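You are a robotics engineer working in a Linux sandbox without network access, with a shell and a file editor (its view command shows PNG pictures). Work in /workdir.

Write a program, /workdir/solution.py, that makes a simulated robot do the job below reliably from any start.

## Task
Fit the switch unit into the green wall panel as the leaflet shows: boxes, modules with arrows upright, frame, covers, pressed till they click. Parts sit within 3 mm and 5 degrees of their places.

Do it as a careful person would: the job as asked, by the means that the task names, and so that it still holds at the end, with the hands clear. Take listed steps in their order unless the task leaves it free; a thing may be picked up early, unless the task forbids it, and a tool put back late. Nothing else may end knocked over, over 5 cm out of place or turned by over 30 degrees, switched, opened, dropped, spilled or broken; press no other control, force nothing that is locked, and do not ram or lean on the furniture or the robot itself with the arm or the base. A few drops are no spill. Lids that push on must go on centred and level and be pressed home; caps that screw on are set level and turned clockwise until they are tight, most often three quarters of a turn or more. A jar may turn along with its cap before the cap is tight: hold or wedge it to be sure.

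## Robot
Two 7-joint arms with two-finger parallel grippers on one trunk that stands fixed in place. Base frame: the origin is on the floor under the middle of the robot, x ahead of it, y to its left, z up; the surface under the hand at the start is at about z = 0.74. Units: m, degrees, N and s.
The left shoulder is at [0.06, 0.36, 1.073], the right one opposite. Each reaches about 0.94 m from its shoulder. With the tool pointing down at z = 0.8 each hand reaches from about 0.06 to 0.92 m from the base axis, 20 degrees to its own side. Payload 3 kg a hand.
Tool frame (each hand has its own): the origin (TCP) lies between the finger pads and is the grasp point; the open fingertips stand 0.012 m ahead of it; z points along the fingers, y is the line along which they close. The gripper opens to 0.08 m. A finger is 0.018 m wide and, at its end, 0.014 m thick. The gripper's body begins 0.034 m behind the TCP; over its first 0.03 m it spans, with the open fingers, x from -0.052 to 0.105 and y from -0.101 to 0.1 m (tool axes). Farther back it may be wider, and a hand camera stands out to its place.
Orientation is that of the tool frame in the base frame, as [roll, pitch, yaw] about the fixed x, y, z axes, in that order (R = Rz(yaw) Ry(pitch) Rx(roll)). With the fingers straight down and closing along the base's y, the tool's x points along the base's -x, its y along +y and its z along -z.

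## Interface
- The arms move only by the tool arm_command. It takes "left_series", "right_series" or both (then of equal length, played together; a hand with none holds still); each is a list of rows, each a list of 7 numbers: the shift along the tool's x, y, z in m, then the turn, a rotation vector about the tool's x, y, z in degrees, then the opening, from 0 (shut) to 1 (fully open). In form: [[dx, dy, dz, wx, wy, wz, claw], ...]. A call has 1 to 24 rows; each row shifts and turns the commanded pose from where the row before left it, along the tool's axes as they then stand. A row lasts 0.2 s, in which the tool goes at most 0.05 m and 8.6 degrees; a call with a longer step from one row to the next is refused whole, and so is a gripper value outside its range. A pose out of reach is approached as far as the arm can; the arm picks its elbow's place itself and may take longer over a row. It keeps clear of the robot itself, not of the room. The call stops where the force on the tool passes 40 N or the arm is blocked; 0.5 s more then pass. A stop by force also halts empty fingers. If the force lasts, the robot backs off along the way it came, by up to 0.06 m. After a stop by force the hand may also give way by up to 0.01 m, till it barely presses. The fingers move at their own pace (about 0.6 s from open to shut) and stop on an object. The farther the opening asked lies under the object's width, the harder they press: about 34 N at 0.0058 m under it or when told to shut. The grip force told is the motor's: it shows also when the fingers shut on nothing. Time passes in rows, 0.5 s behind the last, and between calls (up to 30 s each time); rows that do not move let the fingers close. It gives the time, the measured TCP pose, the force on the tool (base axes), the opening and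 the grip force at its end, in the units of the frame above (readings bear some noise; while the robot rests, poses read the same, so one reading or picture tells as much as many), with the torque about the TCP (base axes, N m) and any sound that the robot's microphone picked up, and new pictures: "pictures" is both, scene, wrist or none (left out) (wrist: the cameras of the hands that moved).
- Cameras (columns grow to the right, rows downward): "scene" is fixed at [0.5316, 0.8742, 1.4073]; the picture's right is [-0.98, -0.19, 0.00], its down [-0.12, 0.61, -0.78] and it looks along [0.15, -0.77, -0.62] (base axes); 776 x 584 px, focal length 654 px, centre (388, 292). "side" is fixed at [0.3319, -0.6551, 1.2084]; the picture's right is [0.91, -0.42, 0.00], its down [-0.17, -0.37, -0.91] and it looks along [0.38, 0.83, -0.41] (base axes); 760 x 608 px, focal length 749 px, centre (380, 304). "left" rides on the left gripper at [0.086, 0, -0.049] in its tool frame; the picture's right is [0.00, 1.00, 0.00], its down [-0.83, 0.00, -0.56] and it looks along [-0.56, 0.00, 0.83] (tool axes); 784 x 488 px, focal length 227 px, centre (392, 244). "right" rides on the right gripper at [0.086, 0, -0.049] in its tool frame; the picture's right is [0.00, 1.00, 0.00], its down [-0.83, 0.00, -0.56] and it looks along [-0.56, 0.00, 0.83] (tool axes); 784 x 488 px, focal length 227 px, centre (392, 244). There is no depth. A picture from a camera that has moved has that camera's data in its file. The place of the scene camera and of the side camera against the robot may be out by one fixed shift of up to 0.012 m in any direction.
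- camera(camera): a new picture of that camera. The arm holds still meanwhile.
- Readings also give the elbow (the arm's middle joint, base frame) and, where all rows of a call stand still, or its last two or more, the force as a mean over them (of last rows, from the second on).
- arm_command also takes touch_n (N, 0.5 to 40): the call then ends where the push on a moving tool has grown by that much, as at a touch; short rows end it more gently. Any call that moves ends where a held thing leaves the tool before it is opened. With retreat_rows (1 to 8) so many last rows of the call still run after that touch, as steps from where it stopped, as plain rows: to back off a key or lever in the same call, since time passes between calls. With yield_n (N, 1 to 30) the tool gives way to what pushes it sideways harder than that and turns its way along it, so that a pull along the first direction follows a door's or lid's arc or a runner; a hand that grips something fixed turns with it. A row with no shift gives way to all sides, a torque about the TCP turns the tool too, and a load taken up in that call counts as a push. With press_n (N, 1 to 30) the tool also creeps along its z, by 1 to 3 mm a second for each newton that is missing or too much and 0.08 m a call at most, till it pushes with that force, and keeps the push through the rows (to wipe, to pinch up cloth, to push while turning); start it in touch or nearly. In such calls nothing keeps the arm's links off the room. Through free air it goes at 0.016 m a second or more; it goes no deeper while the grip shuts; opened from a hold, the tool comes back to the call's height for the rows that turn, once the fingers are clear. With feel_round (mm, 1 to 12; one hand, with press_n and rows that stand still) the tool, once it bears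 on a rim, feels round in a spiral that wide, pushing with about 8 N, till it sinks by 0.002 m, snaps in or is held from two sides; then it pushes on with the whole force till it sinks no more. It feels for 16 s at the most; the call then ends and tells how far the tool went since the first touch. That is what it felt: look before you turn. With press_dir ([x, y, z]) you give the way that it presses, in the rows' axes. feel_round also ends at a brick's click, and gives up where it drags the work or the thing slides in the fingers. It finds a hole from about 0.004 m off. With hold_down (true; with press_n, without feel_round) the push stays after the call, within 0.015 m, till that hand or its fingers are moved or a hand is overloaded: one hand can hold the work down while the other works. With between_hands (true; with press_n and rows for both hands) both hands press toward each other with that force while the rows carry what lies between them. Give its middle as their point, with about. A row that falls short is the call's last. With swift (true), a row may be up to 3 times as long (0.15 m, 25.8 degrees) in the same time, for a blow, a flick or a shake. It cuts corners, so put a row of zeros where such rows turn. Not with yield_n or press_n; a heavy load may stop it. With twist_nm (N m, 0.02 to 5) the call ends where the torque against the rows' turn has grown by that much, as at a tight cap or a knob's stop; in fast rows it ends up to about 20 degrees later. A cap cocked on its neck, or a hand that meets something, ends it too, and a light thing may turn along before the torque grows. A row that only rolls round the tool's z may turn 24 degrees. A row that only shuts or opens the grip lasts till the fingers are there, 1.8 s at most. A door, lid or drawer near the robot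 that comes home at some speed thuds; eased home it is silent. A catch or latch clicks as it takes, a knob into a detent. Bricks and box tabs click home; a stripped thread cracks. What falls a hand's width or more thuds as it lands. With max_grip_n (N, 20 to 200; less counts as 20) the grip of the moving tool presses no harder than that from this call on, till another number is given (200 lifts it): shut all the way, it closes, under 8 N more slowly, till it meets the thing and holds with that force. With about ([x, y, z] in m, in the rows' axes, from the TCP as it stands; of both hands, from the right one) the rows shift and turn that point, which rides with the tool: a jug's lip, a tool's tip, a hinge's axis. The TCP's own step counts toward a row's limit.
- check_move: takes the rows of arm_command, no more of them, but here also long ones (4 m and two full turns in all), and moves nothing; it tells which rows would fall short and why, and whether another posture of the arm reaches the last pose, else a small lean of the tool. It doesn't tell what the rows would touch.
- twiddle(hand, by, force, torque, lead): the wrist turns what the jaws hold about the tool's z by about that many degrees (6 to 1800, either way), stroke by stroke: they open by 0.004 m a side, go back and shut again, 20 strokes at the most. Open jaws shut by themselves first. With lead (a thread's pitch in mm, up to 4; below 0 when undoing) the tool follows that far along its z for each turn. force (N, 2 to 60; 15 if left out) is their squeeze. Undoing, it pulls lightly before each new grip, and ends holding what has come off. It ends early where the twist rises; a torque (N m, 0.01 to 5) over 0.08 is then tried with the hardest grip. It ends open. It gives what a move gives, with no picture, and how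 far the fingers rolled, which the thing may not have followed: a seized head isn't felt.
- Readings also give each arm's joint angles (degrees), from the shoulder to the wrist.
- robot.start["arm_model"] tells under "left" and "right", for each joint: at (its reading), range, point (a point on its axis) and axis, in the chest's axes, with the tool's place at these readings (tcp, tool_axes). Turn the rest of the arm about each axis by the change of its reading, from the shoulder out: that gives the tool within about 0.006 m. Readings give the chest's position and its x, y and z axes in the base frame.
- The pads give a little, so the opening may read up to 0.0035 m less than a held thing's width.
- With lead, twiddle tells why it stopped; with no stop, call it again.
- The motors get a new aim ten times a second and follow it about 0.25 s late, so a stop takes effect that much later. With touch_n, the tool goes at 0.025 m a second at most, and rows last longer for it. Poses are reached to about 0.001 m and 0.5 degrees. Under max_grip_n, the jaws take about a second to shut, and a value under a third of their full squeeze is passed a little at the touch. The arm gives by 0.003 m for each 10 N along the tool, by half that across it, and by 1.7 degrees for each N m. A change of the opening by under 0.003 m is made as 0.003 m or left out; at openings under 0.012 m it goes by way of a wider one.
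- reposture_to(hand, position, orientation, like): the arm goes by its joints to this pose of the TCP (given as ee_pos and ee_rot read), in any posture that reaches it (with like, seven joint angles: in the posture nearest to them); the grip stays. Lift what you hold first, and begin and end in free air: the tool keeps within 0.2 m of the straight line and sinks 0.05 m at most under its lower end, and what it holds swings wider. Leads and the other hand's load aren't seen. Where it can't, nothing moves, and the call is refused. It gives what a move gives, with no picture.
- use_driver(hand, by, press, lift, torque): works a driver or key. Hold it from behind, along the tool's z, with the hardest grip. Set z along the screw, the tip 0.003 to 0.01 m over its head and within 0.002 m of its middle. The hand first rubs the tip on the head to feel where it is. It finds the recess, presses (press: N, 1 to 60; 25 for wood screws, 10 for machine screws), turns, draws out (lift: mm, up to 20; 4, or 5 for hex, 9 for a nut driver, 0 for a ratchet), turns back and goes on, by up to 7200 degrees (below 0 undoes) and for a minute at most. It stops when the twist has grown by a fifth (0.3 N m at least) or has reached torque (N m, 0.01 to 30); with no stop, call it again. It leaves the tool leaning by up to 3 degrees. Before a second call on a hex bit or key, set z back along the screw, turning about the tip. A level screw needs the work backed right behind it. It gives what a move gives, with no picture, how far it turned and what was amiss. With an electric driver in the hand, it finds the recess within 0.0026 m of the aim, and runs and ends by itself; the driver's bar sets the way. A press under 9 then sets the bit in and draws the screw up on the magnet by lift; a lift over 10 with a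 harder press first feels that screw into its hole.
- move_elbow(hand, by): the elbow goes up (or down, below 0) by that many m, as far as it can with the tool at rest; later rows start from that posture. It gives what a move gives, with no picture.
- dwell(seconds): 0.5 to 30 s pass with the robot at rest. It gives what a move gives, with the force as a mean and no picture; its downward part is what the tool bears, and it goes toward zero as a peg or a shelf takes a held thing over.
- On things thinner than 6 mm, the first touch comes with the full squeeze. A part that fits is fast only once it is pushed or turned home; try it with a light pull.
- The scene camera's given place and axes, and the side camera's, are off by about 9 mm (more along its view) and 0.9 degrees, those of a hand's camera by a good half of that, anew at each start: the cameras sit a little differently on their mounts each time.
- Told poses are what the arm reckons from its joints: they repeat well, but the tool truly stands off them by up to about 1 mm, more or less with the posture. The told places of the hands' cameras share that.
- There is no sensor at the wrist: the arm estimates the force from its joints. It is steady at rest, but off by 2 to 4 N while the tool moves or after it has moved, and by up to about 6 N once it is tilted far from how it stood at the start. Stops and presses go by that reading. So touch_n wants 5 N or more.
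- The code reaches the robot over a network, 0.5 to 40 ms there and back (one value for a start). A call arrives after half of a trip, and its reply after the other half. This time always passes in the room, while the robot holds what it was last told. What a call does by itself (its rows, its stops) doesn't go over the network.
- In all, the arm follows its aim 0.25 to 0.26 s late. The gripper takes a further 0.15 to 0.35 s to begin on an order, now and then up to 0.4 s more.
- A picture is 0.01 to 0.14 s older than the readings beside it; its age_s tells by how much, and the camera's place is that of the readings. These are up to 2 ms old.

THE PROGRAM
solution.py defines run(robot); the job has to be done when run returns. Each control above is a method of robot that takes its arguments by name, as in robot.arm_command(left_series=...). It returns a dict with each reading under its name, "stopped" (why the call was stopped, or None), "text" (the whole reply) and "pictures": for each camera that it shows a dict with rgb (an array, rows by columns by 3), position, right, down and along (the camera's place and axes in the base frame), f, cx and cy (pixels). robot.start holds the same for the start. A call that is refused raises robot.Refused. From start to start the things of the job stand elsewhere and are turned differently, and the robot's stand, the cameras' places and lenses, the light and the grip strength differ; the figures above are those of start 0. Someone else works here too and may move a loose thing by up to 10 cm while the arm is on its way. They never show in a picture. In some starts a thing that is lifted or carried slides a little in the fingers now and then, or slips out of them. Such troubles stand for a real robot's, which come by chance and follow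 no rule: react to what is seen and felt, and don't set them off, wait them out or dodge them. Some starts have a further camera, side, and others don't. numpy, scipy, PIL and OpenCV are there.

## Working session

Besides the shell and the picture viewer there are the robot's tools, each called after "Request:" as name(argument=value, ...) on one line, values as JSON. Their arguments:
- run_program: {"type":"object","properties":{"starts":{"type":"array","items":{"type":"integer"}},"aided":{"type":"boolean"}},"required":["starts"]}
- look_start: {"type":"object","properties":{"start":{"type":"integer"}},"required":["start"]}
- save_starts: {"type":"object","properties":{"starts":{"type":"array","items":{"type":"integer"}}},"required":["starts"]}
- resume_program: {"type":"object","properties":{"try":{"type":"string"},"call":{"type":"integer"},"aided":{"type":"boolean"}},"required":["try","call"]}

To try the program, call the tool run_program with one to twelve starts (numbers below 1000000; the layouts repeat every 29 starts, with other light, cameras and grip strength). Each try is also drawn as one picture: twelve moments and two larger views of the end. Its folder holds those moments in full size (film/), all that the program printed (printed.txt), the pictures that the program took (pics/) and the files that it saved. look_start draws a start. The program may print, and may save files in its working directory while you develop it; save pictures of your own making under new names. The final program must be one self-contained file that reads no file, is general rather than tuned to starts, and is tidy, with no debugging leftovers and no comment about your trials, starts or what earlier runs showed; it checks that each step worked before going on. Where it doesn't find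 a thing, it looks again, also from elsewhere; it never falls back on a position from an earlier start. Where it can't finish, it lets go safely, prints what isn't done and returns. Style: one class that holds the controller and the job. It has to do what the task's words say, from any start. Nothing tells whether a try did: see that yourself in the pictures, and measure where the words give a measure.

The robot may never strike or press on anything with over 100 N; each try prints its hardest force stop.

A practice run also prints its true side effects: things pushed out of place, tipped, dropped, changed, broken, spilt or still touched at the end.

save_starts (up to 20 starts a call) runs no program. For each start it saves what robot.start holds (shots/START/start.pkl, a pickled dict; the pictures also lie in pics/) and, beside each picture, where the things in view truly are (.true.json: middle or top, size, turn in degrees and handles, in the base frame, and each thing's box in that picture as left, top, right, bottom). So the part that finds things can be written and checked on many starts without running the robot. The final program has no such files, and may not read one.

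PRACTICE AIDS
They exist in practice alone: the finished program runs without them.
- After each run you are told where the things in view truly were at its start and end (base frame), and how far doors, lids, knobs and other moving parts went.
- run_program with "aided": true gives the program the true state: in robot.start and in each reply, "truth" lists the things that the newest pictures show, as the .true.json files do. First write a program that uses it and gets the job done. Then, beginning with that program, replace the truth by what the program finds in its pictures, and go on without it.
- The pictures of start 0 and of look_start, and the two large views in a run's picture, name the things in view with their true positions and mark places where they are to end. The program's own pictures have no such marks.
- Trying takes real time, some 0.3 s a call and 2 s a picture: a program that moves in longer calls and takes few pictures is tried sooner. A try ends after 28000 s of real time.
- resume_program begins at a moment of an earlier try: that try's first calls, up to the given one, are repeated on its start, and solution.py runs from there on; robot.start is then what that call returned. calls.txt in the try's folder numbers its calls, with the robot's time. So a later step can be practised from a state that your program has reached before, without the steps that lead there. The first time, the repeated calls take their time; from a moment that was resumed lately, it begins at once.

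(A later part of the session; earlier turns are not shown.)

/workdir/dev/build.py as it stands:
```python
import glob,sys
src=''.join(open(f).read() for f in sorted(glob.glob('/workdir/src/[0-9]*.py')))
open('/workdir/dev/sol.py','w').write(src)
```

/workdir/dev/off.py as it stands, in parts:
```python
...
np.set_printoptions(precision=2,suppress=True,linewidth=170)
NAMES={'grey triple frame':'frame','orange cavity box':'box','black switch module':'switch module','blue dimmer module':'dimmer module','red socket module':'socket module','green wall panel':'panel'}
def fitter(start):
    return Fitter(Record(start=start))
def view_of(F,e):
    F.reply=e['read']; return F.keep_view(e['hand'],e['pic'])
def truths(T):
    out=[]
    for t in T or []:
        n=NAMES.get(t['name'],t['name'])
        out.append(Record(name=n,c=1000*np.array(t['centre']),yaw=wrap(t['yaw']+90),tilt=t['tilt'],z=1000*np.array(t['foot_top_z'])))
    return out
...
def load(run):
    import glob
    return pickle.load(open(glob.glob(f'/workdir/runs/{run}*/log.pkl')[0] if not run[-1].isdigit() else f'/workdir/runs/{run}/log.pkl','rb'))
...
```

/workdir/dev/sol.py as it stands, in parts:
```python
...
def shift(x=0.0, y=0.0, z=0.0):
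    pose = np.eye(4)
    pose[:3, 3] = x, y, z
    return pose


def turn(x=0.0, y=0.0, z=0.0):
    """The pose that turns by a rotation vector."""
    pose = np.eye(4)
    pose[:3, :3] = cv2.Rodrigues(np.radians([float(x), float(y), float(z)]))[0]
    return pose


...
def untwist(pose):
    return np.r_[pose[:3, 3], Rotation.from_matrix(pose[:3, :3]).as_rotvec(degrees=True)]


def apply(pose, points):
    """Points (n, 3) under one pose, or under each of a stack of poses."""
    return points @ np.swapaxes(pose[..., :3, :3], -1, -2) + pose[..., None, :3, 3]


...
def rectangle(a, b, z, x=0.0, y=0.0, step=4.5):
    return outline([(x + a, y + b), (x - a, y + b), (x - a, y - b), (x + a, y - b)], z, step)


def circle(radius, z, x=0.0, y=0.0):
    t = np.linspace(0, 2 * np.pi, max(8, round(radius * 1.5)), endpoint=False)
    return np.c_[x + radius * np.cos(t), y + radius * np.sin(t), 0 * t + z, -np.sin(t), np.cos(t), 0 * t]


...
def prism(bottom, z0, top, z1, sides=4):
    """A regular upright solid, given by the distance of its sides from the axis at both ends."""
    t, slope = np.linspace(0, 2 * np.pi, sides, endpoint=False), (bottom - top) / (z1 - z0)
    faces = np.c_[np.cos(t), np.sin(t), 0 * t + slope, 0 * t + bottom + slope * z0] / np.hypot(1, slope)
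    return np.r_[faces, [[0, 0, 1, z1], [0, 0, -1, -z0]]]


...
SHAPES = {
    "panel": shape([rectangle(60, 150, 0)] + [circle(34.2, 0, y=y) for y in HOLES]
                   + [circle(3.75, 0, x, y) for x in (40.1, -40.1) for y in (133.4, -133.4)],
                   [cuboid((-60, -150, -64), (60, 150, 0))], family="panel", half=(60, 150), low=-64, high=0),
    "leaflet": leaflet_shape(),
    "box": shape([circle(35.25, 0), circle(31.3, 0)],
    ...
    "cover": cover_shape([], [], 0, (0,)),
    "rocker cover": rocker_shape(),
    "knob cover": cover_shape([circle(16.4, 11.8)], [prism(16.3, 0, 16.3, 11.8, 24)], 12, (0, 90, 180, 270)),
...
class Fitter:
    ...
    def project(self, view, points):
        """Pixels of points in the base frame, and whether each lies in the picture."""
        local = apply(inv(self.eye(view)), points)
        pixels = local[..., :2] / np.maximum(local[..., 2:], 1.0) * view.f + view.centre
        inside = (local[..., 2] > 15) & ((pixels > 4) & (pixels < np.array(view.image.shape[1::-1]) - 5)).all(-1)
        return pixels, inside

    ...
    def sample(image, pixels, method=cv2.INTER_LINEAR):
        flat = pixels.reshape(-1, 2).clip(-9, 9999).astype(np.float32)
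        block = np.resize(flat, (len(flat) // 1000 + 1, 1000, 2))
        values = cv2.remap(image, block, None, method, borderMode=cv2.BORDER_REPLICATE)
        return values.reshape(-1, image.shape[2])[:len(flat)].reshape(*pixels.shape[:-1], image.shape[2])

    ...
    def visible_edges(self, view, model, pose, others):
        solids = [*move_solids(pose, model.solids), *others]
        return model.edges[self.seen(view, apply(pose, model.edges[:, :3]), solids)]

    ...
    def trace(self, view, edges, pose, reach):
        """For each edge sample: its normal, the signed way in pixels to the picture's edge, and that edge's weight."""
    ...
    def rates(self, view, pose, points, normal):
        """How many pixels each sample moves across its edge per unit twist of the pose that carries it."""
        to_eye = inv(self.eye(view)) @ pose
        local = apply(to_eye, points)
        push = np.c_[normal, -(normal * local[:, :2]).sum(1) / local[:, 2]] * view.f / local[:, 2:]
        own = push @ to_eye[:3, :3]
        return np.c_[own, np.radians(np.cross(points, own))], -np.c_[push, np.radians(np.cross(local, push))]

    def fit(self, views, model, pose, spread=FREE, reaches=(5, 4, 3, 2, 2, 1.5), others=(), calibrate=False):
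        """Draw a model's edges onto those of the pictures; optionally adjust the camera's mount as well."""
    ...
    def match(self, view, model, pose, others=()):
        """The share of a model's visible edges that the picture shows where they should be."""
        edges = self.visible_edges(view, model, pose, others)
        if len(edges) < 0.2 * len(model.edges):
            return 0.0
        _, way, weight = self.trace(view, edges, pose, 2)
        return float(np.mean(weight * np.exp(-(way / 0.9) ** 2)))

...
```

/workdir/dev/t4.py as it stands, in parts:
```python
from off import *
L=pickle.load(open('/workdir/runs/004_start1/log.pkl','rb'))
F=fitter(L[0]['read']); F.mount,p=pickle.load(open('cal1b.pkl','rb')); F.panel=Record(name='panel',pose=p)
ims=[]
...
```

View /workdir/view/a.png

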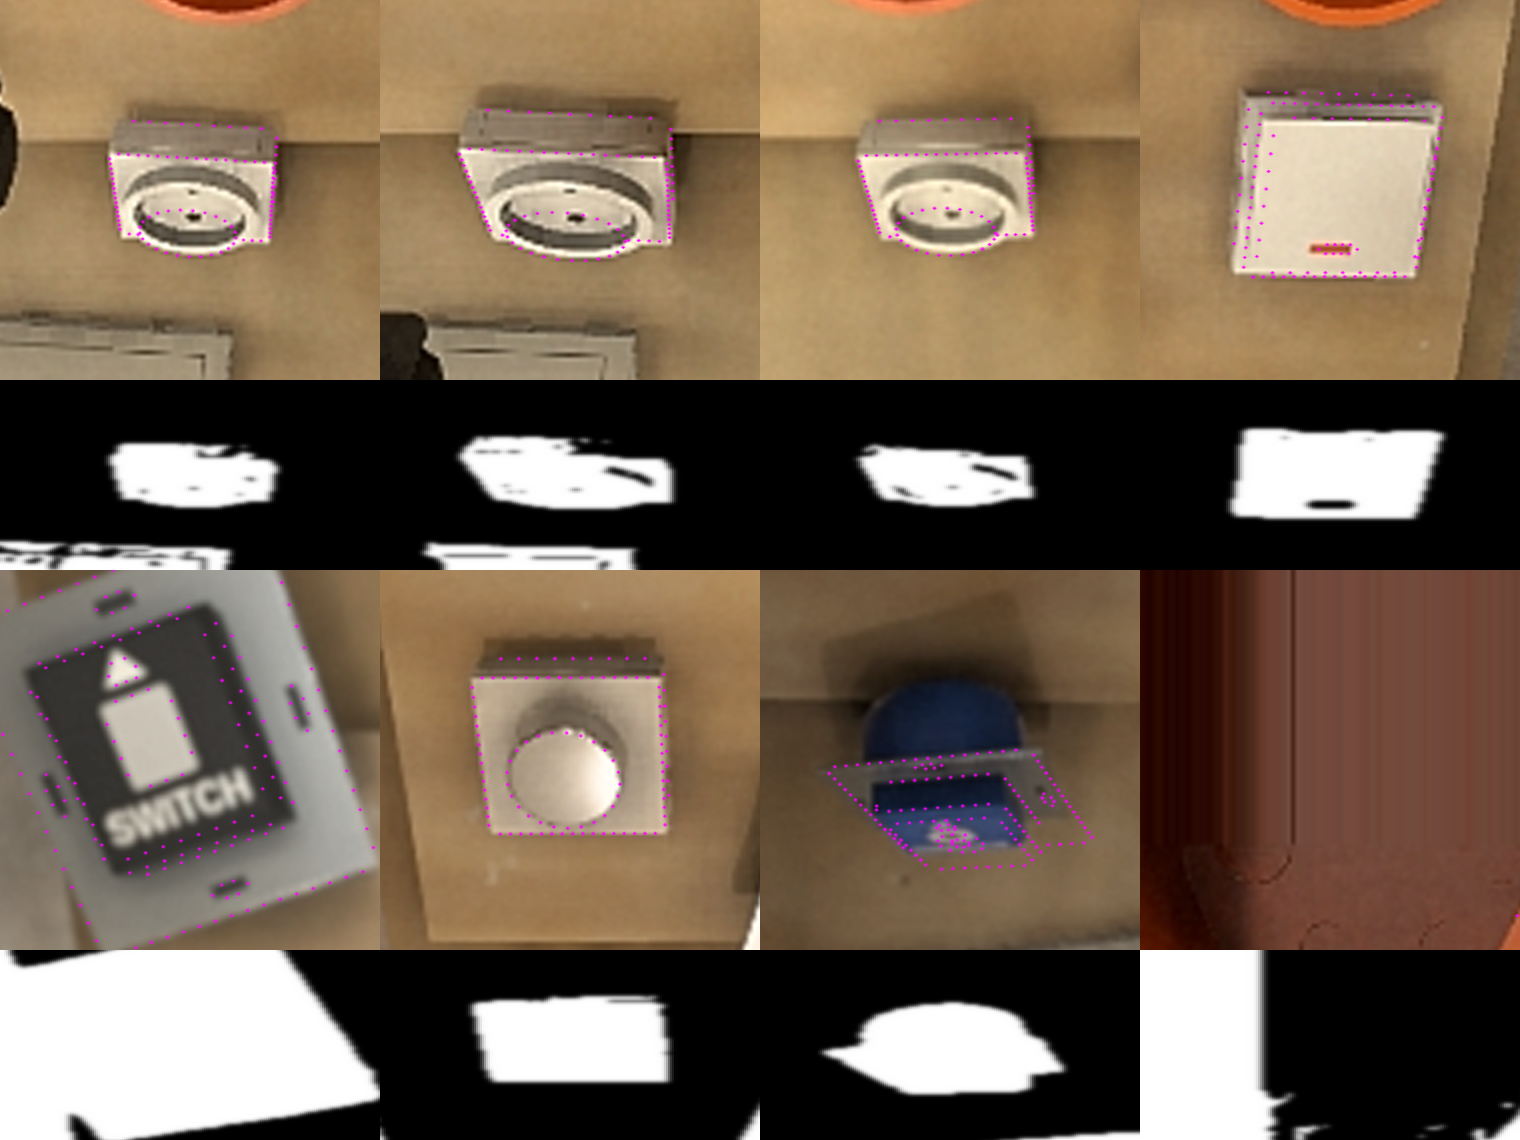

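```bash
cd /workdir/dev && cat > t8.py <<'EOF'
from off import *
L=load('004_start1'); F=fitter(L[0]['read']); F.mount,p=pickle.load(open('cal1b.pkl','rb'))
ims=[]
for ids,name,z in [((46,47,48,49),'switch module',12),((50,51,52,53),'dimmer module',12),((42,43,44,45),'socket module',12),((21,22,23,24),'rocker cover',4)]:
    V=[view_of(F,L[i]) for i in ids]; t=[t for t in truths(L[ids[0]]['truth']) if t.name==name][0]; m=SHAPES[name]
    pose=F.fit(V,m,shift(*t.c[:2],t.z[0]-m.low)@turn(z=t.yaw),reaches=(3,2,2,1.5))
    print(name,untwist(pose),t.c,t.z,[round(F.match(v,m,pose),2) for v in V])
    s=np.arange(-30,30,.15); pts=np.dstack([*np.meshgrid(-s,-s,indexing='ij'),np.full((len(s),)*2,z)])
    v=V[0]; im=(np.exp(F.sample(v.image,F.project(v,apply(pose,pts))[0],cv2.INTER_CUBIC))-40).clip(0,255).astype(np.uint8)[...,::-1].copy()
    for e in m.edges:
        if abs(e[2]-z)<2: cv2.circle(im,(int((30-e[1])/.15),int((30-e[0])/.15)),1,(255,0,255),-1)
    ims.append(im)
    # offsets per edge piece
    res={}
    for v in V:
        E=F.visible_edges(v,m,pose,()); n,w,wt=F.trace(v,E,pose,3); r=F.rates(v,pose,E[:,:3],n)[0]
        for e,wi,wti,ri in zip(E,w,wt,r):
            if max(abs(e[3]),abs(e[4]))>.99:
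                ax=0 if abs(e[4])>.99 else 1; res.setdefault((ax,round(e[ax],1),round(e[2])),[]).append((wi/ri[ax],wti))
    print('   ',[(k,round(float(np.median([a for a,b in r])),2),round(float(np.mean([b for a,b in r])),1)) for k,r in sorted(res.items()) if len(r)>6].__repr__().replace('np.float64',''))
cv2.imwrite('/workdir/view/a.png',np.hstack(ims))
EOF
python3 t8.py
```

```text
switch module [ 503.12 -303.36  779.76    0.68    0.23  105.98] [ 503. -303.  772.] [752. 792.] [0.78, 0.83, 0.78, 0.7]
    [((0, (-35.2), 0), 0.31, 1.0), ((0, (-31.3), 0), -0.08, 1.0), ((0, (-28.3), 0), 0.14, 1.0), ((0, (-21.2), 0), 0.75, 1.0), ((0, (-21.2), 9), 0.07, 1.0), ((0, (-19.0), 12), -0.25, 1.0), ((0, (-7.3), 12), -0.04, 1.0), ((0, (-4.5), 0), -0.02, 1.0), ((0, (4.5), 0), 0.01, 1.0), ((0, (9.3), 12), -0.16, 1.0), ((0, (11.9), 12), -0.03, 1.0), ((0, (19.0), 12), -0.31, 0.9), ((0, (21.2), 0), -0.15, 1.0), ((0, (21.2), 9), 0.12, 1.0), ((0, (28.3), 0), -0.15, 1.0), ((0, (31.3), 0), -0.14, 1.0), ((0, (35.2), 0), -0.22, 1.0), ((1, (-35.2), 0), 0.04, 1.0), ((1, (-21.2), 9), 0.16, 1.0), ((1, (-19.0), 12), -0.65, 1.0), ((1, (-7.4), 12), 0.05, 1.0), ((1, (-4.5), 0), -0.14, 1.0), ((1, (4.5), 0), 0.03, 1.0), ((1, (7.4), 12), 0.13, 1.0), ((1, (19.0), 12), -0.1, 0.9), ((1, (21.2), 0), 0.15, 0.9), ((1, (21.2), 9), 0.06, 1.0), ((1, (28.3), 0), -0.14, 1.0), ((1, (31.3), 0), -0.11, 1.0), ((1, (35.2), 0), -0.09, 1.0)]
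dimmer module [ 699.14 -210.43  779.88    0.03    0.51   -2.49] [ 699. -210.  772.] [752. 792.] [0.84, 0.84, 0.77, 0.72]
    [((0, (-35.2), 0), -0.04, 1.0), ((0, (-31.3), 0), 0.19, 1.0), ((0, (-28.3), 0), 0.13, 1.0), ((0, (-21.2), 0), 0.21, 1.0), ((0, (-21.2), 9), -0.17, 1.0), ((0, (-19.0), 12), 0.18, 1.0), ((0, (-4.5), 0), 0.1, 1.0), ((0, (4.5), 0), 0.17, 1.0), ((0, (11.9), 12), -0.11, 1.0), ((0, (19.0), 12), 0.48, 1.0), ((0, (21.2), 9), -0.1, 1.0), ((0, (35.2), 0), -0.01, 1.0), ((1, (-35.2), 0), 0.32, 1.0), ((1, (-31.3), 0), 0.07, 1.0), ((1, (-28.3), 0), 0.12, 1.0), ((1, (-21.2), 0), 0.23, 1.0), ((1, (-21.2), 9), 0.11, 1.0), ((1, (-19.0), 12), -0.19, 1.0), ((1, (-4.5), 0), -0.12, 1.0), ((1, (4.5), 0), -0.05, 1.0), ((1, (19.0), 12), -0.41, 1.0), ((1, (21.2), 0), -0.26, 1.0), ((1, (21.2), 9), -0.07, 1.0), ((1, (28.3), 0), -0.1, 1.0), ((1, (31.3), 0), -0.11, 1.0), ((1, (35.2), 0), -0.18, 1.0)]
socket module [ 426.11 -199.31  767.76   -0.15    0.59  -10.28] [ 426. -199.  760.] [740. 780.] [0.81, 0.77, 0.7, 0.8]
    [((0, (-35.2), 0), 0.12, 1.0), ((0, (-31.3), 0), 0.22, 1.0), ((0, (-28.3), 0), 0.25, 1.0), ((0, (-21.2), 0), 0.12, 1.0), ((0, (-21.2), 9), -0.08, 1.0), ((0, (-19.0), 12), 0.21, 0.9), ((0, (-4.5), 0), 0.09, 1.0), ((0, (-2.2), 12), -0.09, 1.0), ((0, (2.2), 12), -0.13, 1.0), ((0, (4.5), 0), 0.11, 1.0), ((0, (11.9), 12), -0.16, 1.0), ((0, (19.0), 12), 0.38, 1.0), ((0, (21.2), 9), -0.13, 1.0), ((0, (35.2), 0), 0.04, 1.0), ((1, (-35.2), 0), 0.24, 1.0), ((1, (-31.3), 0), 0.08, 1.0), ((1, (-28.3), 0), 0.1, 1.0), ((1, (-21.2), 0), 0.18, 0.8), ((1, (-21.2), 9), 0.04, 1.0), ((1, (-19.0), 12), 0.28, 1.0), ((1, (-4.5), 0), -0.05, 1.0), ((1, (4.5), 0), -0.08, 1.0), ((1, (19.0), 12), 0.52, 0.9), ((1, (21.2), 0), -0.39, 1.0), ((1, (21.2), 9), -0.15, 1.0), ((1, (28.3), 0), -0.14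, 1.0), ((1, (31.3), 0), -0.08, 1.0), ((1, (35.2), 0), -0.22, 1.0)]
rocker cover [717.29 322.21 764.64   1.75   0.44 104.78] [717. 323. 761.] [752. 769.] [0.79, 0.74, 0.74, 0.78]
    [((0, (-27.5), -12), 0.25, 1.0), ((0, (-27.5), 0), 0.03, 1.0), ((0, (-24.8), 3), -1.55, 0.8), ((0, (-18.3), 3), 0.0, 1.0), ((0, (-15.3), 3), 0.06, 1.0), ((0, (24.8), 5), -0.66, 1.0), ((0, (27.5), -12), 0.05, 1.0), ((0, (27.5), 0), -0.03, 1.0), ((1, (-27.5), 0), 0.02, 1.0), ((1, (-24.8), 3), -1.16, 1.0), ((1, (-24.8), 4), -0.72, 1.0), ((1, (-24.8), 5), -0.11, 1.0), ((1, (24.8), 3), -0.58, 0.9), ((1, (24.8), 4), -0.46, 1.0), ((1, (24.8), 5), -0.39, 1.0), ((1, (27.5), -12), 0.05, 1.0), ((1, (27.5), 0), 0.04, 1.0)]
```

View /workdir/view/a.png

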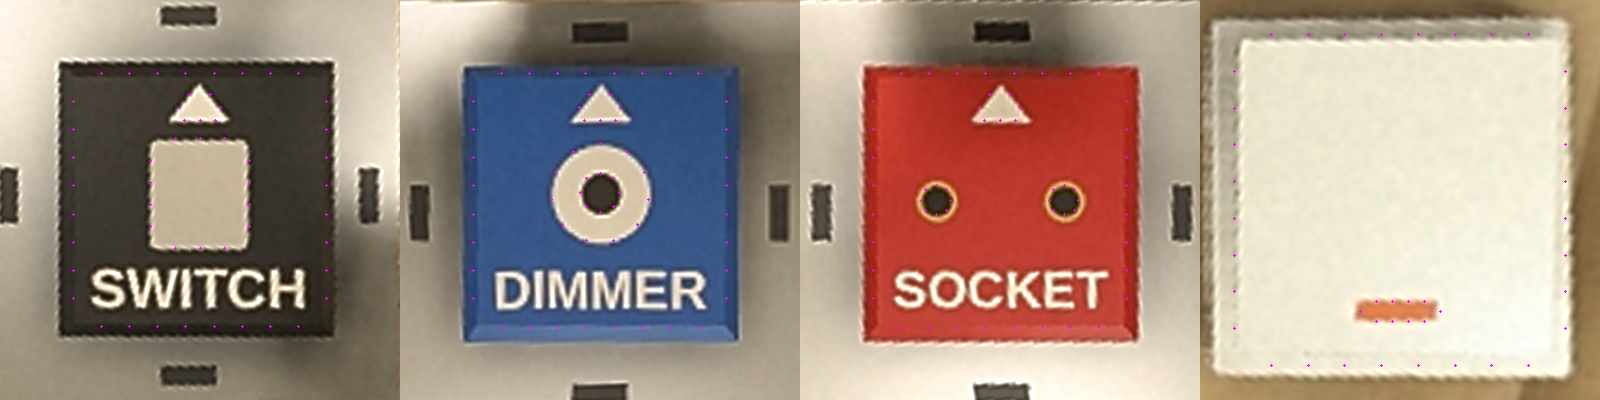

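```bash
cd /workdir/dev && cat > t9.py <<'EOF'
from off import *
L=load('004_start1'); F=fitter(L[0]['read']); F.mount,p=pickle.load(open('cal1b.pkl','rb'))
V=[view_of(F,L[i]) for i in (17,18,21,22,23,24)]; t=[t for t in truths(L[21]['truth']) if t.name=='rocker cover'][0]
body=Record(edges=SHAPES['cover'].edges,solids=SHAPES['rocker cover'].solids)
pose=F.fit(V,body,shift(*t.c[:2],764)@turn(z=t.yaw),(3,3,.2,.1,.1,3),reaches=(2,2,2,1.5,1.5,1.5)); print(untwist(pose))
for half in (24,24.5,24.8,25.1,25.5):
    key=Record(edges=np.vstack([rectangle(half,half,0,step=3),rectangle(1.5,6,0,x=-16.8,step=3)]),solids=[prism(half,-6,half,0)])
    k=F.fit(V,key,pose@shift(z=4.5),reaches=(3,2,2,1.5,1.5,1.5)); print(half,untwist(inv(pose)@k),np.array([F.match(v,key,k) for v in V]))
EOF
python3 t9.py
```

```text
[717.24 322.36 764.39   0.02   0.06 104.8 ]
24 [-0.12  0.13  4.19 -0.42 -3.75  0.06] [0.67 0.78 0.61 0.68 0.66 0.5 ]
24.5 [-0.53 -0.32  4.53 -0.65 -2.66 -0.11] [0.71 0.64 0.66 0.49 0.53 0.56]
24.8 [-0.93 -0.48  4.62  0.12 -2.61  0.05] [0.72 0.68 0.63 0.56 0.69 0.48]
25.1 [-1.09 -0.55  4.61  1.28 -2.25  0.1 ] [0.64 0.59 0.67 0.62 0.54 0.43]
25.5 [-0.13 -1.11  3.34  3.93 -0.92  0.18] [0.63 0.49 0.61 0.6  0.55 0.64]
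```

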